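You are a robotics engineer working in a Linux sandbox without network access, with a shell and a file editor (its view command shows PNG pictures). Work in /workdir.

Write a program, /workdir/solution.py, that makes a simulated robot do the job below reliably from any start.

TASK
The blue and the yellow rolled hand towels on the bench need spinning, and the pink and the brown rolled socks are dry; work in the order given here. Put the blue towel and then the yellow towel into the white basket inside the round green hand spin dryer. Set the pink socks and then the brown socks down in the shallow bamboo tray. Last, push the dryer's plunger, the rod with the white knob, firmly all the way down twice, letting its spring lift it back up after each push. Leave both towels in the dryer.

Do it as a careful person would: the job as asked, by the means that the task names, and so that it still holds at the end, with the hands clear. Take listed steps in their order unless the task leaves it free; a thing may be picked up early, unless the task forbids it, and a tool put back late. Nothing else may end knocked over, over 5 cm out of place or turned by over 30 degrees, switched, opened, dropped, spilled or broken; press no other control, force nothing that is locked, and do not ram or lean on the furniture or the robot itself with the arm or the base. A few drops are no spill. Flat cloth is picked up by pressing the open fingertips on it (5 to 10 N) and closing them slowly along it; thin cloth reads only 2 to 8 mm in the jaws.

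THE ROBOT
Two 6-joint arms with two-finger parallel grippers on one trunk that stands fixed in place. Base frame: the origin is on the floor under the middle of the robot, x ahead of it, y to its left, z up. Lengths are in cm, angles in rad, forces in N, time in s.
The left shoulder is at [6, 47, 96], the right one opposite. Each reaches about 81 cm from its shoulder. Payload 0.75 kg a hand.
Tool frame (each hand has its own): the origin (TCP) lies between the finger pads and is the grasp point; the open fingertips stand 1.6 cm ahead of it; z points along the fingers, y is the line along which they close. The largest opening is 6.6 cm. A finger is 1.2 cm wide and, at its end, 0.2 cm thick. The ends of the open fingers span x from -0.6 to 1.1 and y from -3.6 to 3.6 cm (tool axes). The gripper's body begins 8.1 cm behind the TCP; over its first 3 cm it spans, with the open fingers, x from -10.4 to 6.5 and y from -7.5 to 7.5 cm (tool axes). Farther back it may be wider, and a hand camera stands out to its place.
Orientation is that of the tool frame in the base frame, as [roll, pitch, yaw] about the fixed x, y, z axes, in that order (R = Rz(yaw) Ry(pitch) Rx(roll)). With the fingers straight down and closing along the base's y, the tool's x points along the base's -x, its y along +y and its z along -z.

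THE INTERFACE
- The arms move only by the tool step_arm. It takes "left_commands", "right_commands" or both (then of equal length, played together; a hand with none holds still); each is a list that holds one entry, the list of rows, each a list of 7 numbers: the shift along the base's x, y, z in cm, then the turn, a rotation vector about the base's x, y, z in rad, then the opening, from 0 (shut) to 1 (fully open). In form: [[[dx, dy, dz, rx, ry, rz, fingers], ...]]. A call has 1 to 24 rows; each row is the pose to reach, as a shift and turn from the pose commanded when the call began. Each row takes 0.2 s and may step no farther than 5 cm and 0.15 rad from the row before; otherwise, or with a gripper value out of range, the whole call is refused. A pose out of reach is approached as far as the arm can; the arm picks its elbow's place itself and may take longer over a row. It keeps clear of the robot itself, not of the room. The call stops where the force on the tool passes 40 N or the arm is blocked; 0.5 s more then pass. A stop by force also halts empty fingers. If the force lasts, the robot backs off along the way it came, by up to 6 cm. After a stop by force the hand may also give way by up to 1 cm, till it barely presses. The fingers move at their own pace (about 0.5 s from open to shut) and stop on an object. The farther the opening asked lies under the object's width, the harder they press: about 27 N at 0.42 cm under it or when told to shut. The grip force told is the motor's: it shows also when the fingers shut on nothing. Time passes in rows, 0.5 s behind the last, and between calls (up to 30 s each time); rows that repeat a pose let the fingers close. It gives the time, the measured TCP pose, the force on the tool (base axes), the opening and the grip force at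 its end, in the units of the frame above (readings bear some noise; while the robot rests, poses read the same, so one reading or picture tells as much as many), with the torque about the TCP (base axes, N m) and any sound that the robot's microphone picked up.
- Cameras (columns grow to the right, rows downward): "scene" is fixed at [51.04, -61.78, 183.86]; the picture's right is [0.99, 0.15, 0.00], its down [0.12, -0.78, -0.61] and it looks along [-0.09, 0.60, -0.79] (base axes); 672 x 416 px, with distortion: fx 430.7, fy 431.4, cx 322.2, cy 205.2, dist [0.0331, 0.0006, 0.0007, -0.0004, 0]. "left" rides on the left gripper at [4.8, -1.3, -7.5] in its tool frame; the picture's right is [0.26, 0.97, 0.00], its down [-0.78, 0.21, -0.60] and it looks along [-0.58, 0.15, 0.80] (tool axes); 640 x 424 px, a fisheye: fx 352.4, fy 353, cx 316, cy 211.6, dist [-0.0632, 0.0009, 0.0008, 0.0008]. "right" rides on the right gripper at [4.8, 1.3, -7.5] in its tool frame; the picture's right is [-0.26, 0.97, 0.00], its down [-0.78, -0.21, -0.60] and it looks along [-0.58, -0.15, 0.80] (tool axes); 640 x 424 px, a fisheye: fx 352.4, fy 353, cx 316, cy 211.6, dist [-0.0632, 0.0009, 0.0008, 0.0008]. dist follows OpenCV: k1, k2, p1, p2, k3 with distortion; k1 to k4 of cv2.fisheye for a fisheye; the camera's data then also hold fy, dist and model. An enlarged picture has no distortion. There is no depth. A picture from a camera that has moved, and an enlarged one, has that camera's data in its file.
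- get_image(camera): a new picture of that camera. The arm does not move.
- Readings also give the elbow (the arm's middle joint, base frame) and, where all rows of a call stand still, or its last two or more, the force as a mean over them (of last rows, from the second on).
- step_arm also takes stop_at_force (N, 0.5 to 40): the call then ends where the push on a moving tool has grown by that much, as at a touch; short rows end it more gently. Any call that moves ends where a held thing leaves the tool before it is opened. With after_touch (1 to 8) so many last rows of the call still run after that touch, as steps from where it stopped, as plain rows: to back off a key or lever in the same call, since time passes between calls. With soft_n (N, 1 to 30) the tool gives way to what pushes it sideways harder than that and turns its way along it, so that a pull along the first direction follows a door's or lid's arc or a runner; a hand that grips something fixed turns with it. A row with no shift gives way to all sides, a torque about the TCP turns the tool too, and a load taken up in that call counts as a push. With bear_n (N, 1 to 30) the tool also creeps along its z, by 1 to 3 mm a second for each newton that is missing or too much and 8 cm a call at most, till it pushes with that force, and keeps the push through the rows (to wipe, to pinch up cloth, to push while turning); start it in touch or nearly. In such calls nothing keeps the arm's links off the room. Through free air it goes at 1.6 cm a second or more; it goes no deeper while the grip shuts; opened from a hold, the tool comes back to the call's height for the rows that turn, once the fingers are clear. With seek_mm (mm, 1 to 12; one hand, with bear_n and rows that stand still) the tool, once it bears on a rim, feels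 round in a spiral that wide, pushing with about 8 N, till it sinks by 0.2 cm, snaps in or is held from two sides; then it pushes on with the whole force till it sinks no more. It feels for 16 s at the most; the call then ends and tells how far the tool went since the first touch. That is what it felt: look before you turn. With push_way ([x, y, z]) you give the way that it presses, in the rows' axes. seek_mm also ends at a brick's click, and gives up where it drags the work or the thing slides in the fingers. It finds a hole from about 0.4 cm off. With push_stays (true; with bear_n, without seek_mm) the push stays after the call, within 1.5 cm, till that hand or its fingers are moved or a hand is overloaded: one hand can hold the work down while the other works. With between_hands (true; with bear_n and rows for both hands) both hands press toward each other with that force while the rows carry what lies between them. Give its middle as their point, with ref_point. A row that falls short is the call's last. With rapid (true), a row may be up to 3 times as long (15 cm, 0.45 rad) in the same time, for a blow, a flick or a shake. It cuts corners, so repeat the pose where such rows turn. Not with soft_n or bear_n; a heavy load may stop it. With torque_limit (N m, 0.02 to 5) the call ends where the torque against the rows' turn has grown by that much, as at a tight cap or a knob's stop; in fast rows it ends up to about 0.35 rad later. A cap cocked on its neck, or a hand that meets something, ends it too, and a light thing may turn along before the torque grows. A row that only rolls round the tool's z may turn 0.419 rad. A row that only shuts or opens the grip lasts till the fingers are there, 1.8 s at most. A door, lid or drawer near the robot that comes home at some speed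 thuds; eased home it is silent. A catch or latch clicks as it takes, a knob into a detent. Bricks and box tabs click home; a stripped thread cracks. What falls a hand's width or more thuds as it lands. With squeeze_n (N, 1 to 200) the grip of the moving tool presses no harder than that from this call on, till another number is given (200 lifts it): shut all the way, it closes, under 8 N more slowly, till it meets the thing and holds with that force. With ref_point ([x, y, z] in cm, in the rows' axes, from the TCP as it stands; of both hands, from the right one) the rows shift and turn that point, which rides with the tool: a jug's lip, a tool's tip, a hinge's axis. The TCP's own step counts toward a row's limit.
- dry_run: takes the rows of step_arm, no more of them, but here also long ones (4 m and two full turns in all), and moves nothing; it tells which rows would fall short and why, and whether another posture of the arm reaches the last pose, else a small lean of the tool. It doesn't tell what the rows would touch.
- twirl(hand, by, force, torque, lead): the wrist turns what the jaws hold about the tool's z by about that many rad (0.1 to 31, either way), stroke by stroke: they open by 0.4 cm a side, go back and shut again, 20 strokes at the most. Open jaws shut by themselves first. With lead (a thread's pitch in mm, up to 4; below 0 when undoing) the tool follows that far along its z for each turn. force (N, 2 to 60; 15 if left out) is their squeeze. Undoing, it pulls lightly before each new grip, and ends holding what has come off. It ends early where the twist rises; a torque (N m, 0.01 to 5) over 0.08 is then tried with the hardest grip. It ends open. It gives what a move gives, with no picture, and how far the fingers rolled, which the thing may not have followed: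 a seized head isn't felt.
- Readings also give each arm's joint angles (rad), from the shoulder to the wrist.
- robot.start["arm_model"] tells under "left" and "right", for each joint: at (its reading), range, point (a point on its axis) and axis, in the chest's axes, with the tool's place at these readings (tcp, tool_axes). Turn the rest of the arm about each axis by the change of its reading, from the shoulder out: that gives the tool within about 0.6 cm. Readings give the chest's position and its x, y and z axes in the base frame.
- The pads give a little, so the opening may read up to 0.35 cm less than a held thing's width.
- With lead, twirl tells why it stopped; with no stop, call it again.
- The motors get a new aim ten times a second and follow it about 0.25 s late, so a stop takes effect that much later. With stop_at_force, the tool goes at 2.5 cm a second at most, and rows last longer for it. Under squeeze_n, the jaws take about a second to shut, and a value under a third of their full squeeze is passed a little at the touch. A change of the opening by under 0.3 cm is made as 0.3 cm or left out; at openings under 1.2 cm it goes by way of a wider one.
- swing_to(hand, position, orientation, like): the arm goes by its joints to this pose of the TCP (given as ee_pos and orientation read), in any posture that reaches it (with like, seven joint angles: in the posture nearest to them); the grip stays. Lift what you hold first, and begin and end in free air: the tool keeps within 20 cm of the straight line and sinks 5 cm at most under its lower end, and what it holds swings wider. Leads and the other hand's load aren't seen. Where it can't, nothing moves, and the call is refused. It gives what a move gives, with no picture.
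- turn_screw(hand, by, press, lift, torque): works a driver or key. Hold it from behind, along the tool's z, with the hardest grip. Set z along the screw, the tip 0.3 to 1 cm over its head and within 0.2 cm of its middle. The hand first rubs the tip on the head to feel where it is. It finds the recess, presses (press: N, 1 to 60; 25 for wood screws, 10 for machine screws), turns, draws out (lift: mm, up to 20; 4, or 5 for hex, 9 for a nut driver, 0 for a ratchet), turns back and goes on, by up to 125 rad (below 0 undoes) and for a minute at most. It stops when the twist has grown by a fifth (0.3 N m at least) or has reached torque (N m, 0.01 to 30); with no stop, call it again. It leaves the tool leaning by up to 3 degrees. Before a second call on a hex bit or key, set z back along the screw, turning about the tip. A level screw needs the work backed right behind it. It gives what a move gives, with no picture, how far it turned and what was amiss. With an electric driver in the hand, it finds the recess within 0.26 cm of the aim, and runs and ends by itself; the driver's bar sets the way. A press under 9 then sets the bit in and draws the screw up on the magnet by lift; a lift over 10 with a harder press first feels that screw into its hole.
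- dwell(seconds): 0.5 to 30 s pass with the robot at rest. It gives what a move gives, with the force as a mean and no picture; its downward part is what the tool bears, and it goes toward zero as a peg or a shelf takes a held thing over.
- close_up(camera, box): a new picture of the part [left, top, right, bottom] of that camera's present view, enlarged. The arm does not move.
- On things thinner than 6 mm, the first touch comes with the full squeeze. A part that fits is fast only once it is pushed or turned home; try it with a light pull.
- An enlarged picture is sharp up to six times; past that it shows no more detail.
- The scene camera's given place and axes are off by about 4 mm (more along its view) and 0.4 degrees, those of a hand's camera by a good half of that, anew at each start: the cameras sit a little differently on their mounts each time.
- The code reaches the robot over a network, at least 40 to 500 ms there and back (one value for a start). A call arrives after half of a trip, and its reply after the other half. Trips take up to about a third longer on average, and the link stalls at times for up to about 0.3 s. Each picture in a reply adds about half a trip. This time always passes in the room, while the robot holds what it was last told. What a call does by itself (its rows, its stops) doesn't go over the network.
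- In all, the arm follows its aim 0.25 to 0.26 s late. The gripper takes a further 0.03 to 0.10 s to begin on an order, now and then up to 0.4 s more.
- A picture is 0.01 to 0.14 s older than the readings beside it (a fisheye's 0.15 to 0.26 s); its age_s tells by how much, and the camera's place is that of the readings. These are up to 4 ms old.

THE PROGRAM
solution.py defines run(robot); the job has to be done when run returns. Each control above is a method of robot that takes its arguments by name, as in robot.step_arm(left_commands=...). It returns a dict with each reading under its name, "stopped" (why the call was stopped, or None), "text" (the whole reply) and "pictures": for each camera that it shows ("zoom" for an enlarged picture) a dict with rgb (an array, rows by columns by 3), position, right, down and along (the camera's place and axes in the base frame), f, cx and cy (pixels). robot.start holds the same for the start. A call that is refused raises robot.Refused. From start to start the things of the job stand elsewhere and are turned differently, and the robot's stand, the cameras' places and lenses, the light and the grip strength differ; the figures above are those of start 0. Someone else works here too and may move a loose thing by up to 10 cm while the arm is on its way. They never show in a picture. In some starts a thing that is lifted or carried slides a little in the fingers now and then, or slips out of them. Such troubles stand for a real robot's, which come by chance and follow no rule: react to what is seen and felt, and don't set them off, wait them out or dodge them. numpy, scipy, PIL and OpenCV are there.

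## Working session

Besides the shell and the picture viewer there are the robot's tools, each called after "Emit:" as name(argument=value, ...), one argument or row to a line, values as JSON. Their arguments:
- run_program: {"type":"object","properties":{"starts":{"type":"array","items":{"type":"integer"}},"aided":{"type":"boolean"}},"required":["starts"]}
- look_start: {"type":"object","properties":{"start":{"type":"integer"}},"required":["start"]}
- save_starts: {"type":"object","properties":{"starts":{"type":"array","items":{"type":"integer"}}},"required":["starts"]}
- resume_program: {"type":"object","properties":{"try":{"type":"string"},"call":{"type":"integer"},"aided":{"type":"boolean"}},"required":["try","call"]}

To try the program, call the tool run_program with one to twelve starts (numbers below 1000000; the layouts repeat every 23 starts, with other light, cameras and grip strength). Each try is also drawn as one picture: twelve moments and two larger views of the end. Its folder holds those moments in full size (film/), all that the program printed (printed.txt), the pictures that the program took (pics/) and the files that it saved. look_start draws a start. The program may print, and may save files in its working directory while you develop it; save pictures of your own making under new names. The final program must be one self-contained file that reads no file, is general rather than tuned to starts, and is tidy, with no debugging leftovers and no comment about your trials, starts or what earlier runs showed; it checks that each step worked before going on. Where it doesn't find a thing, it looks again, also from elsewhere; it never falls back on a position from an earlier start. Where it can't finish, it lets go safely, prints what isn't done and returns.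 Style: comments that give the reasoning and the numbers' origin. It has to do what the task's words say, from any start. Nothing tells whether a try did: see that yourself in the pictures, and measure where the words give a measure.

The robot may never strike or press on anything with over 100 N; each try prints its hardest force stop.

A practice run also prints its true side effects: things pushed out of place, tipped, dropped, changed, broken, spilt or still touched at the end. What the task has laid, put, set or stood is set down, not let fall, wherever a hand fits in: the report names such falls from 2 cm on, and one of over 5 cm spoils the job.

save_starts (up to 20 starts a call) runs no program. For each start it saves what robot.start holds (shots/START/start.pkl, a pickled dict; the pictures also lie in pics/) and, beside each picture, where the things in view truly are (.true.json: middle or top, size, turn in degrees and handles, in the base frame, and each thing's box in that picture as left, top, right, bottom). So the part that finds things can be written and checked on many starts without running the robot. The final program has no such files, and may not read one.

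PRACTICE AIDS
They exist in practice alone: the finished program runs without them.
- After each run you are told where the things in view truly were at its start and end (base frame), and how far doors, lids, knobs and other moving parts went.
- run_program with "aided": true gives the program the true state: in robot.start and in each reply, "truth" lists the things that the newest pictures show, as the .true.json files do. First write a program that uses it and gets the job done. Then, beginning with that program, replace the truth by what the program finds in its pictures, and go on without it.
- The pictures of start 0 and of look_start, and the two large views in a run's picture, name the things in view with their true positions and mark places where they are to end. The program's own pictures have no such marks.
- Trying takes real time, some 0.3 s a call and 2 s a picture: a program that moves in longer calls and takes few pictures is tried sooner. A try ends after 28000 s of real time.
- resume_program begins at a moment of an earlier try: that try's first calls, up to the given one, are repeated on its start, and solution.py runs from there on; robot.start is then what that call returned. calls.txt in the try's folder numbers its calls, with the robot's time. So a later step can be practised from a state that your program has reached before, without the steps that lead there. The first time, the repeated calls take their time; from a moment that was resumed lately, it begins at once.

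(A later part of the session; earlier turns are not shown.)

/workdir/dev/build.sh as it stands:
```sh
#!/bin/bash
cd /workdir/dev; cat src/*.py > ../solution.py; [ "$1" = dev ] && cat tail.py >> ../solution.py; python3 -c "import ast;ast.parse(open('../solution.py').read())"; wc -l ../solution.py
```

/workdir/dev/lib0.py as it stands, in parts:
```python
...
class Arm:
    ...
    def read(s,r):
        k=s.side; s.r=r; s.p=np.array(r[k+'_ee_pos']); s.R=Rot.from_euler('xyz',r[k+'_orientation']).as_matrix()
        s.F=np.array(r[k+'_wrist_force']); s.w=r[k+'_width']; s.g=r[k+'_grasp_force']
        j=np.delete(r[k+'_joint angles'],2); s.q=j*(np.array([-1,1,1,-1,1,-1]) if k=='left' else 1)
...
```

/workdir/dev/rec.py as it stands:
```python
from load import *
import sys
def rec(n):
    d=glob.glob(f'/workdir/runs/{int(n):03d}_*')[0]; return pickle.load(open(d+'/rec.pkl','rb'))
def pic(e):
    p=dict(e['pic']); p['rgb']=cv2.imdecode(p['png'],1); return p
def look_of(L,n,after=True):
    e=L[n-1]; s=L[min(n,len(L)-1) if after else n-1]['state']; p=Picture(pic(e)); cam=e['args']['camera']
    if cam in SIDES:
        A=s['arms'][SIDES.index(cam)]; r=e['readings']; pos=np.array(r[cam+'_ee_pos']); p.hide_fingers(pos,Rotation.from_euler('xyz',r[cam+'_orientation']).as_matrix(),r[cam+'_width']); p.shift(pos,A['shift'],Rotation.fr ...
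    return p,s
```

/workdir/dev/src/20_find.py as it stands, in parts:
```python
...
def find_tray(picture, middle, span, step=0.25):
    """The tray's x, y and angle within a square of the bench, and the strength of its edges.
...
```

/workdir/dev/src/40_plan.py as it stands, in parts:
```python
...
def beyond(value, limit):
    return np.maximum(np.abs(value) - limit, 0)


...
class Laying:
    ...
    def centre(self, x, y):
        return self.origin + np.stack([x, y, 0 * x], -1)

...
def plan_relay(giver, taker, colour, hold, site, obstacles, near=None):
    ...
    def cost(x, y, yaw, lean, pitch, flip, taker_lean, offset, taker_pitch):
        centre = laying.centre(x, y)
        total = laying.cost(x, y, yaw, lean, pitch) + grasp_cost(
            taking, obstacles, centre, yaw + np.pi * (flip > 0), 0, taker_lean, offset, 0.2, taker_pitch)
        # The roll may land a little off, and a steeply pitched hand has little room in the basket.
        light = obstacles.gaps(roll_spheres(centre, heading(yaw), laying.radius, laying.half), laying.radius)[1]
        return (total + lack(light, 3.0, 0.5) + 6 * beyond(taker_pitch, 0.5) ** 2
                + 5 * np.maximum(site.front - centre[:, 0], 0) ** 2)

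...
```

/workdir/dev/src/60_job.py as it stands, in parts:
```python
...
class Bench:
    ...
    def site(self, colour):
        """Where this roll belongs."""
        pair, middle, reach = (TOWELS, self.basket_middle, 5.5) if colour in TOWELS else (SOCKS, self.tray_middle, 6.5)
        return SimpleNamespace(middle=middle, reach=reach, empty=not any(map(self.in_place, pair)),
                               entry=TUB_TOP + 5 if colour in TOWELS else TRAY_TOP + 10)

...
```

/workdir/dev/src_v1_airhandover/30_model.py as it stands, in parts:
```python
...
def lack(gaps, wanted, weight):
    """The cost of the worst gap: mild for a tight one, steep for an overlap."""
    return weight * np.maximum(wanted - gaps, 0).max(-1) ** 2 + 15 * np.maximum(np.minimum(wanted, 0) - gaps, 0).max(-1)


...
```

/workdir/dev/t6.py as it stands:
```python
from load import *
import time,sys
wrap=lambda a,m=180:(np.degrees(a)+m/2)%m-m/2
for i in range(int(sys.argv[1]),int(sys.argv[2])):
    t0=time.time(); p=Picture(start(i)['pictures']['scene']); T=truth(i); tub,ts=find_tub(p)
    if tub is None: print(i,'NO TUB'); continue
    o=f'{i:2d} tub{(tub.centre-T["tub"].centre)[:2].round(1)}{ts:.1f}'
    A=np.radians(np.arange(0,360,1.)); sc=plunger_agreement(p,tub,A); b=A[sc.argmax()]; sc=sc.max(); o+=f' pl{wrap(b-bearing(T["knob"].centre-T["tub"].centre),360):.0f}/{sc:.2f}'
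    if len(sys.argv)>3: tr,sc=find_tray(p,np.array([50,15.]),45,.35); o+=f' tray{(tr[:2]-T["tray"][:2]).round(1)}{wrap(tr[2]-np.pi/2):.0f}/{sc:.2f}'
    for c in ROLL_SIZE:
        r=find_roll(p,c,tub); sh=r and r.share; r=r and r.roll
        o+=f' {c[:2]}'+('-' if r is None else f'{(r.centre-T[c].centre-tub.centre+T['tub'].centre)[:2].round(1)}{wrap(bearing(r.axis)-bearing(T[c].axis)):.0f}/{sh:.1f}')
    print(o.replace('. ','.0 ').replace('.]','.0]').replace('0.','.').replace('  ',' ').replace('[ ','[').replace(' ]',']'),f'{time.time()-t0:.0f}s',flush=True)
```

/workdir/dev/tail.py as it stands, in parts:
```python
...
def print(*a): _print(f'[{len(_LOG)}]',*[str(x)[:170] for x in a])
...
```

```bash
cd /workdir/dev; python - <<'E'
p='src/40_plan.py'; s=open(p).read()
s=s.replace('''        return (total + lack(light, 3.0, 0.5) + 6 * beyond(taker_pitch, 0.5) ** 2
                + 5 * np.maximum(site.front - centre[:, 0], 0) ** 2)''','''        return total + lack(light, 3.0, 0.5) + 6 * beyond(taker_pitch, 0.5) ** 2''')
open(p,'w').write(s)
E
(OMP_NUM_THREADS=1 python t10.py $(seq 0 11) > o1.txt 2>&1 &  OMP_NUM_THREADS=1 python t10.py $(seq 12 22) > o2.txt 2>&1; wait); cat o1.txt o2.txt | grep -v -E '^[0-9]+ (pi|br) .*l c0 .*put c0.*> view c[0-3] [0-9]+>$'
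```

```text
0 bl 2s r c1 k-4 l10 p-37 o0.4 u0.4(b0.0 r4.2 l5.5 f0.4 e0.7)> |put c2 -2,3 l-17 p-15(b0.0 r2.2 l9.0 f0.4 e0.8)>>[1.2,6.1 OV0.0 L35]> view c1 22>
0 ye 1s l c0 k-0 l-0 p-22 o0.2 u0.2(b0.0 r8.0 l4.5 f0.6 e0.8)>> |RELAY(163) c3 -12,1 l12 p-20(b0.0 r4.2 l3.5 f0.4 e1.1)>>>
0 ye 2s r c1 k-1 l6 p-50 o0.8 u0.2(b0.0 r2.8 l2.8 f0.5 e0.7)>> |put c5 3,-1 l17 p-24(b0.0 r1.7 l0.4 f0.2 e1.2)>>[0.7,3.5 OV0.0 L19]> view c1 21>
0 pi 2s l c0 k-0 l-0 p-0 o0.0 u0.2(b0.0 r9.0 l1.3 f1.3 e1.1)>> |put c1 -0,-4 l20 p-15(b0.0 r9.0 l2.3 f0.5 e0.7)>>> view c1 21>
1 bl 2s r c0 k-2 l7 p-17 o0.1 u0.4(b0.0 r3.0 l7.3 f0.4 e0.8)> |put c1 2,3 l-17 p-14(b0.0 r2.3 l8.0 f0.3 e1.4)>>> view c0 11>
1 ye 1s l c1 k-3 l5 p30 o-0.4 u0.3(b0.0 r9.0 l0.6 f0.7 e0.8)>> |RELAY(117) c1 -12,2 l-11 p26(b0.0 r3.8 l3.7 f0.8 e0.9)>>>
1 ye 2s r c1 k-1 l7 p-26 o0.2 u0.3(b0.0 r3.5 l2.8 f0.4 e0.7)>> |put c2 0,-3 l20 p-13(b0.0 r2.3 l0.7 f0.2 e1.2)>>> view c0 16>
2 bl 2s r c0 k-1 l8 p-10 o0.1 u0.4(b0.0 r3.0 l7.1 f0.4 e0.8)> |put c1 -1,3 l17 p-13(b0.0 r2.3 l7.2 f0.3 e1.5)>>> view c0 7>
2 ye 1s l c1 k-0 l1 p-40 o0.4 u0.2(b0.0 r7.1 l5.4 f0.7 e0.7)>> |RELAY(145) c0 -12,3 l7 p-39(b0.0 r6.0 l5.6 f0.7 e1.6)>>>
2 ye 2s r c0 k0 l-3 p-16 o0.0 u0.2(b0.0 r3.1 l4.3 f0.5 e0.8)>> |put c2 0,-3 l18 p-9(b0.0 r2.1 l0.7 f0.2 e1.7)>>> view c0 13>
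3 bl 2s l c0 k-0 l0 p0 o-0.0 u0.2(b0.0 r9.0 l5.4 f0.6 e1.4)> |RELAY(120) c0 -12,-2 l-0 p1(b0.0 r5.0 l4.1 f0.9 e0.8)>>>
3 bl 2s r c0 k-0 l-1 p-23 o0.2 u0.2(b0.0 r3.7 l3.0 f0.6 e0.8)>> |put c2 3,-1 l-18 p-14(b0.0 r2.3 l9.0 f0.1 e1.3)>>> view c0 5>
3 ye 1s l c0 k0 l-2 p-27 o0.3 u0.2(b0.0 r9.0 l8.0 f0.5 e0.8)>> |RELAY(98) c0 -12,-3 l-2 p-27(b0.0 r3.0 l3.3 f0.9 e1.0)>>>
3 ye 2s r c0 k-0 l-2 p-21 o0.2 u0.2(b0.0 r3.1 l2.5 f0.5 e0.8)>> |put c2 -3,-1 l20 p-14(b0.0 r2.3 l0.6 f0.0 e1.0)>>> view c0 4>
4 bl 2s r c0 k0 l-3 p-17 o0.1 u0.2(b0.0 r3.0 l2.6 f0.5 e0.8)> |put c1 2,3 l-18 p-14(b0.0 r2.3 l8.0 f0.2 e1.8)>>> view c0 8>
4 ye 1s l c0 k0 l-2 p28 o-0.2 u0.2(b0.0 r9.0 l3.4 f0.8 e0.8)>> |RELAY(106) c0 -12,2 l4 p27(b0.0 r5.7 l4.2 f1.0 e1.0)>>>
4 ye 1s r c0 k0 l-1 p-15 o0.1 u0.2(b0.0 r3.0 l3.4 f0.6 e0.9)>> |put c2 -0,-3 l19 p-11(b0.0 r2.2 l0.8 f0.1 e1.6)>>> view c0 10>
5 bl 3s r c0 k-0 l0 p-0 o-0.0 u0.2(b0.0 r6.1 l6.2 f0.6 e1.4)> |put c2 1,-3 l17 p-12(b0.0 r2.2 l9.0 f0.2 e1.9)>>> view c0 14>
5 ye 1s r c7 k18 l-22 p-58 o2.0 u0.7(b0.0 r2.3 l5.2 f0.2 e0.6)> |RELAY(14) c0 -9,2 l0 p-55(b0.0 r6.8 l4.4 f1.7 e1.7)>>>
5 ye 2s r c0 k0 l-0 p0 o0.0 u0.2(b0.0 r3.6 l2.4 f0.6 e1.1)> |put c2 -1,3 l-17 p-6(b0.0 r1.9 l0.9 f0.2 e1.9)>>> view c0 11>
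5 pi 2s l c0 k-0 l-1 p-1 o0.0 u0.2(b0.0 r9.0 l2.7 f1.3 e1.0)>> |put c1 -0,-4 l20 p-12(b0.0 r9.0 l2.3 f0.5 e0.7)>>> view c1 18>
6 bl 2s r c0 k0 l2 p-11 o0.1 u0.2(b0.0 r3.4 l8.5 f0.5 e0.9)> |put c1 -3,-1 l-17 p-13(b0.0 r2.2 l9.0 f0.2 e1.5)>>> view c0 7>
6 ye 1s l c0 k-0 l1 p-11 o0.1 u0.2(b0.0 r9.0 l2.7 f0.6 e0.9)>> |RELAY(111) c0 -12,3 l2 p-11(b0.0 r6.2 l4.7 f0.8 e1.2)>>>
6 ye 2s r c0 k0 l3 p-15 o0.2 u0.2(b0.0 r3.0 l3.8 f0.5 e0.8)>> |put c2 2,2 l20 p-12(b0.0 r2.2 l0.7 f0.1 e1.7)>>> view c0 5>
7 bl 2s r c0 k0 l1 p-9 o0.1 u0.2(b0.0 r3.0 l3.1 f0.6 e0.9)> |put c1 -3,2 l-17 p-13(b0.0 r2.3 l9.0 f0.2 e1.6)>>> view c0 13>
7 ye 3s l c0 k-1 l-6 p27 o-0.3 u0.2(b0.0 r9.0 l1.0 f0.5 e0.8)>> |RELAY(160) c0 -12,1 l-2 p25(b0.0 r5.4 l4.4 f1.1 e1.1)>>>
7 ye 3s r c0 k-0 l-3 p-9 o0.0 u0.2(b0.0 r3.7 l3.1 f0.5 e0.9)>> |put c2 3,-0 l19 p-10(b0.0 r2.2 l0.7 f0.1 e1.7)>>> view c0 9>
8 bl 3s r c0 k0 l-2 p-9 o0.0 u0.2(b0.0 r3.4 l2.9 f0.5 e0.9)> |put c1 3,-0 l-18 p-14(b0.0 r2.3 l9.0 f0.2 e1.6)>>> view c0 5>
8 ye 1s l c0 k0 l3 p14 o-0.1 u0.2(b0.0 r9.0 l6.0 f0.6 e0.8)>> |RELAY(105) c0 -12,2 l3 p14(b0.0 r3.3 l3.2 f0.9 e1.2)>>>
8 ye 1s r c0 k0 l-1 p-14 o0.1 u0.2(b0.0 r3.0 l2.5 f0.6 e0.9)>> |put c2 -3,-1 l18 p-9(b0.0 r2.1 l0.8 f0.1 e1.4)>>> view c0 5>
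9 bl 2s r c0 k-0 l-0 p0 o0.0 u0.2(b0.0 r4.8 l3.5 f0.6 e1.3)> |put c2 -2,2 l-18 p-13(b0.0 r2.3 l9.0 f0.2 e1.9)>>> view c0 11>
9 ye 2s r c4 k-12 l20 p-40 o1.3 u0.7(b0.0 r2.2 l3.3 f0.1 e1.1)> |put c3 4,0 l18 p-14(b0.0 r2.0 l0.7 f0.7 e2.0)>>[1.0,2.7 OV0.0 L19]> view c0 10>
10 bl 2s r c2 k-6 l16 p-19 o-0.1 u0.7(b0.0 r3.4 l3.5 f0.2 e0.6)> |put c1 -3,-2 l18 p-15(b0.0 r2.5 l9.0 f0.6 e1.1)>>> view c0 6>
10 ye 1s l c1 k1 l-5 p-43 o0.5 u0.2(b0.0 r9.0 l2.8 f0.5 e0.7)>> |RELAY(617) c0 -12,4 l-4 p-41(b0.0 r5.4 l9.0 f0.9 e0.8)>>>
10 ye 1s r c0 k0 l-3 p-19 o0.2 u0.2(b0.0 r3.0 l9.0 f0.5 e0.8)>> |put c2 3,2 l19 p-11(b0.0 r2.3 l0.7 f0.1 e1.4)>>> view c0 5>
10 pi 1s l c0 k0 l1 p2 o-0.0 u0.2(b0.0 r9.0 l2.1 f1.2 e1.0)>> |put c1 -0,4 l-5 p24(b0.0 r9.0 l1.8 f1.5 e0.8)>>> view c0 11>
10 br 1s l c0 k-0 l0 p0 o-0.0 u0.2(b0.0 r9.0 l7.8 f1.3 e1.5)> |put c1 -1,-4 l-24 p19(b0.0 r9.0 l0.9 f0.5 e0.7)>>> view c0 14>
11 bl 3s l c0 k-1 l4 p-16 o0.4 u0.2(b0.0 r2.9 l2.2 f0.5 e1.8)> |put c5 -1,-3 l15 p-27(b0.0 r1.0 l9.0 f0.4 e0.7)>>> view c1 24>
11 ye 1s l c5 k7 l-26 p-19 o-0.2 u1.0(b0.0 r2.9 l4.6 f0.0 e0.6)> |put c3 4,1 l-19 p-26(b0.0 r1.8 l0.6 f0.9 e0.6)>>[1.1,3.3 OV0.0 L63]> view c1 25>
12 bl 2s r c2 k2 l19 p5 o-0.1 u0.7(b0.0 r2.8 l6.2 f0.1 e0.7)> |put c1 -3,-1 l-17 p-11(b0.0 r2.3 l9.0 f0.7 e1.5)>>> view c0 8>
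12 ye 1s l c2 k-7 l-18 p32 o-0.0 u0.5(b0.0 r5.1 l4.2 f0.2 e0.6)>> |RELAY(101) c0 -12,5 l5 p35(b0.0 r5.3 l4.8 f1.4 e1.3)>>>
12 ye 2s r c0 k0 l-3 p-17 o0.2 u0.2(b0.0 r3.0 l4.5 f0.5 e0.8)>> |put c2 3,2 l19 p-11(b0.0 r2.2 l0.8 f0.1 e1.8)>>> view c0 6>
13 bl 2s l c0 k-0 l-0 p0 o-0.0 u0.2(b0.0 r6.1 l4.5 f0.6 e1.4)> |RELAY(10) c1 -12,3 l6 p-0(b0.0 r6.2 l4.9 f0.7 e1.7)>>>
13 bl 3s r c1 k-1 l3 p-43 o0.4 u0.2(b0.0 r3.2 l3.4 f0.6 e0.7)>> |put c3 0,-3 l19 p-17(b0.0 r2.4 l9.0 f0.1 e1.1)>>[1.0,13.2 OV0.0 L41]> view c0 10>
13 ye 1s l c0 k0 l5 p23 o-0.2 u0.2(b0.0 r4.0 l5.3 f0.6 e0.8)>> |RELAY(27) c2 -12,2 l-2 p19(b0.0 r5.0 l4.0 f1.0 e1.5)>>>
13 ye 2s r c1 k1 l-5 p-42 o0.4 u0.2(b0.0 r2.9 l3.2 f0.5 e0.7)>> |put c3 -0,4 l20 p-16(b0.0 r2.1 l0.6 f0.1 e1.2)>>[1.1,3.1 OV0.0 L37]> view c0 5>
14 bl 3s r c0 k-0 l-0 p0 o-0.0 u0.2(b0.0 r4.6 l4.5 f0.6 e1.4)> |put c2 -3,1 l-17 p-13(b0.0 r2.2 l9.0 f0.2 e1.7)>>> view c0 9>
14 ye 2s r c0 k0 l-1 p-19 o0.1 u0.2(b0.0 r3.0 l3.3 f0.6 e0.8)> |put c2 3,-2 l-19 p-13(b0.0 r2.2 l0.6 f0.1 e1.7)>>> view c0 5>
14 pi 2s l c0 k-0 l-0 p-0 o0.0 u0.2(b0.0 r9.0 l5.0 f1.3 e1.1)>> |put c1 0,4 l-16 p11(b0.0 r9.0 l1.5 f0.8 e1.0)>>> view c0 7>
14 br 1s l c0 k-0 l0 p0 o0.0 u0.2(b0.0 r9.0 l2.8 f1.3 e1.5)> |put c1 -1,-4 l-21 p10(b0.0 r9.0 l0.8 f0.5 e0.7)>>> view c0 11>
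15 bl 2s r c0 k-0 l-0 p-0 o0.0 u0.2(b0.0 r3.6 l3.5 f0.6 e1.1)> |put c2 3,1 l18 p-14(b0.0 r2.3 l9.0 f0.1 e2.0)>>> view c0 6>
15 ye 2s r c1 k1 l-6 p-44 o0.9 u0.2(b0.0 r2.8 l2.5 f0.5 e1.0)> |put c4 -2,-3 l18 p-18(b0.0 r1.8 l0.5 f0.2 e1.8)>>[0.9,2.4 OV0.0 L42]> view c0 6>
16 bl 2s r c1 k-3 l9 p-35 o0.4 u0.4(b0.0 r4.6 l7.3 f0.4 e0.7)> |put c2 2,-3 l19 p-14(b0.0 r2.5 l9.0 f0.3 e0.8)>>[1.2,14.1 OV0.0 L36]> view c1 21>
16 ye 1s l c0 k-1 l-7 p29 o-0.2 u0.2(b0.0 r6.1 l4.1 f0.5 e0.8)>> |RELAY(98) c2 -12,3 l-8 p28(b0.0 r4.5 l4.5 f0.8 e1.2)>>>
16 ye 2s r c1 k0 l-2 p-51 o0.6 u0.2(b0.0 r2.9 l3.4 f0.7 e0.7)>> |put c5 0,3 l-14 p-25(b0.0 r1.7 l0.3 f0.3 e1.1)>>[0.7,3.9 OV0.0 L60]> view c1 21>
16 pi 1s l c0 k-0 l-0 p-0 o-0.0 u0.2(b0.0 r9.0 l3.2 f1.3 e1.4)>> |put c1 -0,-4 l14 p-18(b0.0 r9.0 l2.1 f0.8 e0.7)>>> view c1 21>
16 br 1s l c0 k-0 l-0 p-0 o-0.0 u0.2(b0.0 r9.0 l8.0 f1.3 e1.7)> |put c1 -0,4 l14 p-9(b0.0 r9.0 l1.5 f0.8 e0.8)>>> view c1 18>
17 bl 2s l c0 k0 l-0 p-9 o0.1 u0.2(b0.0 r9.0 l0.9 f0.6 e0.9)> |RELAY(113) c2 -12,-1 l-3 p-9(b0.0 r6.8 l4.7 f0.8 e1.0)>>>
17 bl 2s r c1 k-1 l5 p-49 o0.5 u0.2(b0.0 r2.9 l2.4 f0.6 e0.7)>> |put c4 -3,2 l-15 p-23(b0.0 r1.7 l9.0 f0.3 e0.9)>>[0.8,5.8 OV0.0 L46]> view c1 18>
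17 ye 1s l c1 k0 l6 p-38 o0.5 u0.3(b0.0 r9.0 l1.1 f0.5 e0.7)>> |RELAY(123) c2 -12,-2 l-8 p-35(b0.0 r9.0 l3.0 f0.7 e0.8)>>>
17 ye 2s r c1 k-1 l9 p-47 o0.2 u0.3(b0.0 r2.7 l2.1 f0.4 e0.7)>> |put c4 3,1 l19 p-22(b0.0 r2.0 l0.4 f0.2 e1.2)>>[1.0,3.4 OV0.0 L53]> view c1 15>
17 pi 2s l c0 k0 l0 p-3 o0.0 u0.2(b0.0 r9.0 l2.2 f1.3 e1.0)>> |put c1 -0,-4 l5 p-13(b0.0 r9.0 l1.8 f1.3 e0.7)>>> view c1 22>
18 bl 2s r c2 k-3 l17 p-23 o-1.0 u0.7(b0.0 r2.7 l0.9 f0.2 e0.7)> |put c1 2,-2 l20 p-20(b0.0 r2.7 l9.0 f0.5 e1.4)>>> view c1 20>
18 ye 2s l c0 k0 l-2 p4 o-0.0 u0.2(b0.0 r5.9 l4.4 f0.6 e1.0)>> |RELAY(98) c1 -12,3 l-12 p2(b0.0 r6.4 l4.8 f0.4 e1.5)>>>
18 ye 2s r c1 k0 l-4 p-34 o0.3 u0.2(b0.0 r3.2 l3.3 f0.5 e0.8)>> |put c3 -1,3 l-18 p-13(b0.0 r2.2 l0.6 f0.1 e1.5)>>> view c0 17>
19 bl 3s r c1 k-3 l8 p-44 o0.5 u0.3(b0.0 r2.6 l1.3 f0.4 e0.7)> |put c3 2,-3 l19 p-18(b0.0 r2.4 l9.0 f0.2 e1.4)>>[0.9,13.6 OV0.0 L18]> view c0 18>
19 ye 1s l c0 k-0 l2 p-23 o0.2 u0.2(b0.0 r9.0 l3.5 f0.5 e0.8)>> |RELAY(99) c1 -12,2 l4 p-29(b0.0 r3.8 l3.5 f0.8 e1.5)>>>
19 ye 2s r c1 k0 l-2 p-33 o0.3 u0.2(b0.0 r2.9 l3.0 f0.6 e0.7)>> |put c3 -2,3 l20 p-14(b0.0 r2.2 l0.6 f0.1 e1.0)>>> view c0 5>
20 bl 2s r c0 k-1 l3 p-17 o0.4 u0.2(b0.0 r2.9 l2.7 f0.5 e1.6)> |put c1 1,-3 l18 p-13(b0.0 r2.3 l7.1 f0.2 e2.0)>>> view c0 12>
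20 ye SETBACK no hand can bring the yellow roll to its place
20 pi 2s l c0 k-0 l2 p-8 o0.0 u0.2(b0.0 r9.0 l9.0 f1.2 e0.9)>> |put c1 -0,-4 l23 p-15(b0.0 r9.0 l2.4 f0.4 e0.8)>>> view c1 18>
21 bl 3s l c0 k-1 l5 p-3 o0.5 u0.3(b0.0 r5.0 l0.9 f0.5 e2.1)> |put c2 -2,-2 l14 p-14(b0.0 r1.7 l9.0 f0.4 e0.8)>>> view c1 21>
21 ye 2s l c0 k-0 l3 p-29 o0.4 u0.2(b0.0 r2.9 l9.0 f0.5 e1.1)> |put c3 3,1 l-20 p-13(b0.0 r2.3 l0.6 f0.1 e0.8)>>> view c1 24>
22 bl 1s l c0 k0 l4 p11 o-0.1 u0.2(b0.0 r7.3 l5.3 f0.5 e0.9)> |RELAY(115) c0 -12,2 l-3 p9(b0.0 r4.6 l4.3 f0.9 e0.8)>>>
22 bl 2s r c0 k-0 l2 p-27 o0.3 u0.2(b0.0 r3.4 l3.3 f0.6 e0.8)>> |put c2 3,0 l-17 p-13(b0.0 r2.2 l9.0 f0.2 e1.3)>>> view c0 5>
22 ye 1s l c1 k-4 l0 p45 o-0.7 u0.3(b0.0 r9.0 l0.7 f1.2 e0.7)>> |RELAY(92) c1 -12,1 l-12 p36(b0.0 r5.3 l4.2 f0.9 e1.3)>>>
22 ye 1s r c0 k0 l-3 p-27 o0.2 u0.2(b0.0 r3.0 l2.8 f0.5 e0.8)>> |put c2 -2,-3 l20 p-14(b0.0 r2.3 l0.7 f0.1 e0.9)>>> view c0 8>
22 pi 2s l c0 k0 l-0 p0 o0.0 u0.2(b0.0 r9.0 l4.0 f1.3 e1.5)>> |put c1 -0,-4 l18 p-6(b0.0 r9.0 l2.2 f0.6 e0.7)>>> view c1 19>
```

```bash
cd /workdir/dev; cat > t13.py <<'E'
from rec import *
T0,L,N=rec(sys.argv[1])
for e in L:
    if e['control']!='step_arm' and ('inspect' in e['stack'] or e['args']['camera']=='scene') and e['state']['tray'] is not None:
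        p,s=look_of(L,e['n']); tr,sc=find_tray(p,e['state']['tray'],24); print(e['n'],e['args']['camera'],tr,round(sc,2),end=' | ')
E
python t13.py 7 & OMP_NUM_THREADS=1 python t6.py 0 40 tray | grep -o -E '^ ?[0-9]+ |tray[^/]*/[.0-9]*' | paste - - | tr '\n' ';'; wait; ./build.sh dev
```

```text
2 scene [51.25 24.25  1.57] 1.12 | 3 scene [51.25 24.25  1.57] 1.13 | 5 right [37.3  23.03  1.66] 0.63 | 14 scene [51.25 24.25  1.57] 1.13 | 24 scene [51.25 24.25  1.57] 1.13 | 27 left [51.25 23.    1.57] 0.73 | 69 scene [51.25 24.25  1.57] 1.03 | 78 scene [51.25 24.25  1.57] 1.04 | 79 scene [51.25 24.25  1.57] 1.04 | 80 scene [51.75 23.75  1.57] 1.15 | 91 scene [51.25 24.25  1.57] 0.96 | 98 left [53.   24.5   1.57] 0.9 | 99 scene [51.68 24.05  1.57] 1.15 | 100 scene [51.68 23.55  1.57] 1.29 | 110 scene [51.68 24.05  1.57] 1.02 | 117 left [52.68 25.05  1.57] 0.93 | 118 scene [51.95 24.23  1.57] 1.18 |  0 	tray[-.1 -.1]-1/1.00; 1 	tray[.4 -1.8]0/1.13; 2 	tray[-.1 -.0]0/1.20; 3 	tray[1.5 -.9]0/1.03; 4 	tray[-.8 -.7]0/1.00; 5 	tray[-.5 -.4]0/.98; 6 	tray[-.1 1.4]0/1.10; 7 	tray[.2 -.6]0/1.05; 8 	tray[1.0 -.4]0/1.17; 9 	tray[.6 -1.6]0/.97;10 	tray[.3 .4]0/1.17;11 	tray[.2 -1.0]0/1.18;12 	tray[1.2 -.2]-3/.92;13 	tray[-.1 .1]0/.98;14 	tray[-.5 -1.8]0/.92;15 	tray[-.8 -1.5]0/1.15;16 	tray[.7 -.5]0/1.04;17 	tray[.7 .0]0/1.03;18 	tray[.5 -.5]0/1.07;19 	tray[-.5 -1.2]0/1.24;20 	tray[-.2 -.1]0/.90;21 	tray[.4 -.7]0/1.14;22 	tray[1.4 -.1]-5/1.02;23 	tray[1.0 -.8]0/1.14;24 	tray[.1 -.4]0/1.10;25 	tray[.6 -1.4]0/.94;26 	tray[1.1 -.2]0/.97;27 	tray[-.8 .3]0/1.02;28 	tray[.2 -.4]0/.78;29 	tray[-1.1 -.4]0/.98;30 	tray[-.2 -1.3]0/.92;31 	tray[-.1 -1.1]0/1.14;32 	tray[.6 .2]0/1.00;33 	tray[-1.1 -.6]0/1.13;34 	tray[.5 -1.0]0/1.05;35 	tray[-.4 -.0]0/1.06;36 	tray[.3 -.6]0/1.22;37 	tray[.9 -.1]0/1.24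;38 	tray[-.8 .3]0/1.20;39 	tray[.3 -1.2]0/1.04;1501 ../solution.py
```

```bash
cd /workdir/dev; sed -i "s/^CLEAR_TRAY = 0.65 .*/CLEAR_TRAY = 0.72       # the tray's edges score 0.8 and more, the bench's grain 0.65 at most/" src/60_job.py; ./build.sh dev
```

```text
1501 ../solution.py
```

Emit:
run_program(
  starts=[0,5,11],
  aided=true,
)

```text
start 0: the program did not end by itself; ended at 326 s after 173 calls; force stops 4, the hardest at 42 N; side effects: the physics blew up; spinner plunger is still touched; picture: runs/008_start0/film.png
truly, at the start (base frame, cm): rolled hand towel middle [43.8, 12.2, 87.1], turned 3.0 degrees; hand spin dryer middle [55.5, -16.3, 95.0], turned -90.0 degrees; rolled hand towel middle [59.7, 10.9, 87.1], turned -126.0 degrees; rolled sock pair middle [53.3, 22.9, 87.7], turned -75.0 degrees; bamboo tray top [67.0, 30.0, 85.4], turned -90.0 degrees; rolled sock pair middle [52.7, 31.5, 87.7], turned -88.0 degrees; spinner plunger middle [55.5, -31.5, 105.5], slid to -0.0 (shut 0.0, open 7.0)
truly, parts that move: spinner plunger slides from 0 (shut) to 70 (open) mm: -0 at the start, -0 to 70 on the way, 47.6 at the end; hand spinner basket turns from 0 (shut) to 360 (open) degrees: -0 at the start, -4.2 to 72582.2 on the way, 72582.2 at the end; ultrasonic cleaner start button slides from 0 (shut) to 3 (open) mm: -0 at the start, -0 to -0 on the way, -0 at the end; hot towel cabinet switch turns from -10 (shut) to 10 (open) degrees: -10 at the start, -10 to -10 on the way, -10 at the end; hot towel cabinet door turns from 0 (shut) to 100 (open) degrees: 0 at the start, 0 to 0 on the way, 0 at the end
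[47] deliver yellow: the yellow roll is no longer there
[122] pump : the plunger wasn't pushed to its stop
[136] pump : the plunger wasn't pushed to its stop
[149] pump : the plunger wasn't pushed to its stop
[163] pump : the plunger wasn't pushed to its stop
[173] pump : the plunger wasn't pushed to its stop

start 5: the program ran to its end; ended at 103 s after 58 calls; force stops 0; side effects: none; picture: runs/008_start5/film.png
truly, at the start (base frame, cm): rolled hand towel middle [38.0, -10.0, 87.1], turned 77.0 degrees; hand spin dryer middle [45.5, -36.3, 95.0], turned -90.0 degrees; rolled hand towel middle [65.1, -17.4, 87.1], turned 26.0 degrees; rolled sock pair middle [42.8, 6.3, 87.7], turned 161.0 degrees; bamboo tray top [57.0, 10.0, 85.4], turned -90.0 degrees; rolled sock pair middle [35.1, 20.7, 87.7], turned 90.0 degrees; spinner plunger middle [45.5, -51.5, 105.5], slid to -0.0 (shut 0.0, open 7.0); hand spinner basket middle [45.5, -35.0, 94.7], turned to -0.0 degrees (shut 0.0, open 360.0)
truly, at the end (base frame, cm): rolled hand towel middle [42.3, -34.3, 92.1]; hand spin dryer middle [45.5, -36.3, 95.0], turned -90.0 degrees; rolled hand towel middle [68.5, -7.8, 87.2]; rolled sock pair middle [42.8, 6.3, 87.7], turned 161.0 degrees; bamboo tray top [57.0, 10.0, 85.4], turned -90.0 degrees; rolled sock pair middle [35.1, 20.7, 87.7], turned 90.0 degrees; spinner plunger middle [45.5, -51.5, 105.5], slid to -0.0 (shut 0.0, open 7.0); hand spinner basket middle [45.5, -35.0, 94.7], turned to -4.5 degrees (shut 0.0, open 360.0)
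truly, parts that move: spinner plunger slides from 0 (shut) to 70 (open) mm: -0 at the start, -0 to -0 on the way, -0 at the end; hand spinner basket turns from 0 (shut) to 360 (open) degrees: -0 at the start, -4.5 to -0 on the way, -4.5 at the end; ultrasonic cleaner start button slides from 0 (shut) to 3 (open) mm: -0 at the start, -0 to -0 on the way, -0 at the end; hot towel cabinet door turns from 0 (shut) to 100 (open) degrees: 0 at the start, 0 to 0 on the way, 0 at the end; ultrasonic cleaner lid turns from 0 (shut) to 105 (open) degrees: -0 at the start, -0 to -0 on the way, -0 at the end; hot towel cabinet switch turns from -10 (shut) to 10 (open) degrees: -10 at the start, -10 to -10 on the way, -10 at the end
[33] deliver yellow: the yellow roll isn't in the fingers
[37] deliver yellow: no hand can bring the yellow roll to its place
[41] deliver yellow: no hand can bring the yellow roll to its place
[45] deliver yellow: no hand can bring the yellow roll to its place
[49] deliver yellow: no hand can bring the yellow roll to its place
[53] deliver yellow: no hand can bring the yellow roll to its place
[57] deliver yellow: no hand can bring the yellow roll to its place
[58] Not done: putting the yellow roll away, and all that follows it.

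start 11: the program did not end by itself; ended at 278 s after 127 calls; force stops 0; side effects: the physics blew up; spinner plunger is still touched; picture: runs/008_start11/film.png
truly, at the start (base frame, cm): rolled hand towel middle [42.2, 16.7, 87.1], turned 83.0 degrees; hand spin dryer middle [45.5, -6.3, 95.0], turned -90.0 degrees; rolled hand towel middle [69.7, 21.2, 87.1], turned -16.0 degrees; rolled sock pair middle [39.0, 31.6, 87.7], turned 140.0 degrees; bamboo tray top [57.0, 40.0, 85.4], turned -90.0 degrees; rolled sock pair middle [36.9, 43.2, 87.7], turned 116.0 degrees; spinner plunger middle [45.5, -21.5, 105.5], slid to -0.0 (shut 0.0, open 7.0); wristwatch middle [45.0, -65.0, 85.5], turned 0.0 degrees; bamboo tray middle [57.0, 40.0, 85.9], turned -90.0 degrees
truly, parts that move: spinner plunger slides from 0 (shut) to 70 (open) mm: -0 at the start, -0 to 54.3 on the way, 54.3 at the end; hand spinner basket turns from 0 (shut) to 360 (open) degrees: -0 at the start, -10.3 to 2535.1 on the way, 2535.1 at the end; hot towel cabinet door turns from 0 (shut) to 100 (open) degrees: 0 at the start, 0 to 0 on the way, 0 at the end; hot towel cabinet switch turns from -10 (shut) to 10 (open) degrees: -10 at the start, -10 to -10 on the way, -10 at the end; ultrasonic cleaner start button slides from 0 (shut) to 3 (open) mm: -0 at the start, -0 to -0 on the way, -0 at the end; ultrasonic cleaner lid turns from 0 (shut) to 105 (open) degrees: -0 at the start, -0 to -0 on the way, -0 at the end
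[127] pump : the plunger wasn't pushed to its stop
```

```bash
cd /workdir/dev; ls ../runs/008_*; sed -i "s/d=glob.glob(f'\/workdir\/runs\/{int(n):03d}_\*')\[0\]/n=str(n).split('_'); d=glob.glob(f'\/workdir\/runs\/{int(n[0]):03d}_'+('start'+n[1] if n[1:] else '*'))[0]/" rec.py; cat rec.py | head -5; python r.py 8_11 108 200 | cut -c1-170;  python r.py 8_0 108 200 | cut -c1-170
```

```text
../runs/008_start0:
calls.txt
film
film.png
pics
printed.txt
solution.py

../runs/008_start11:
calls.txt
film
film.png
pics
printed.txt
solution.py

../runs/008_start5:
calls.txt
film
film.png
pics
printed.txt
rec.pkl
solution.py
from load import *
import sys
def rec(n):
    n=str(n).split('_'); d=glob.glob(f'/workdir/runs/{int(n[0]):03d}_'+('start'+n[1] if n[1:] else '*'))[0]; return pickle.load(open(d+'/rec.pkl','rb'))
def pic(e):Traceback (most recent call last):
  File "/workdir/dev/r.py", line 2, in <module>
    T0,L,N=rec(sys.argv[1]); a,b=(int(sys.argv[2]),int(sys.argv[3])) if len(sys.argv)>2 else (0,9999)
           ~~~^^^^^^^^^^^^^
  File "/workdir/dev/rec.py", line 4, in rec
    n=str(n).split('_'); d=glob.glob(f'/workdir/runs/{int(n[0]):03d}_'+('start'+n[1] if n[1:] else '*'))[0]; return pickle.load(open(d+'/rec.pkl','rb'))
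                                                                                                                                ~~~~^^^^^^^^^^^^^^^^^^^
FileNotFoundError: [Errno 2] No such file or directory: '/workdir/runs/008_start11/rec.pkl'
Traceback (most recent call last):
  File "/workdir/dev/r.py", line 2, in <module>
    T0,L,N=rec(sys.argv[1]); a,b=(int(sys.argv[2]),int(sys.argv[3])) if len(sys.argv)>2 else (0,9999)
           ~~~^^^^^^^^^^^^^
  File "/workdir/dev/rec.py", line 4, in rec
    n=str(n).split('_'); d=glob.glob(f'/workdir/runs/{int(n[0]):03d}_'+('start'+n[1] if n[1:] else '*'))[0]; return pickle.load(open(d+'/rec.pkl','rb'))
                                                                                                                                ~~~~^^^^^^^^^^^^^^^^^^^
FileNotFoundError: [Errno 2] No such file or directory: '/workdir/runs/008_start0/rec.pkl'
```

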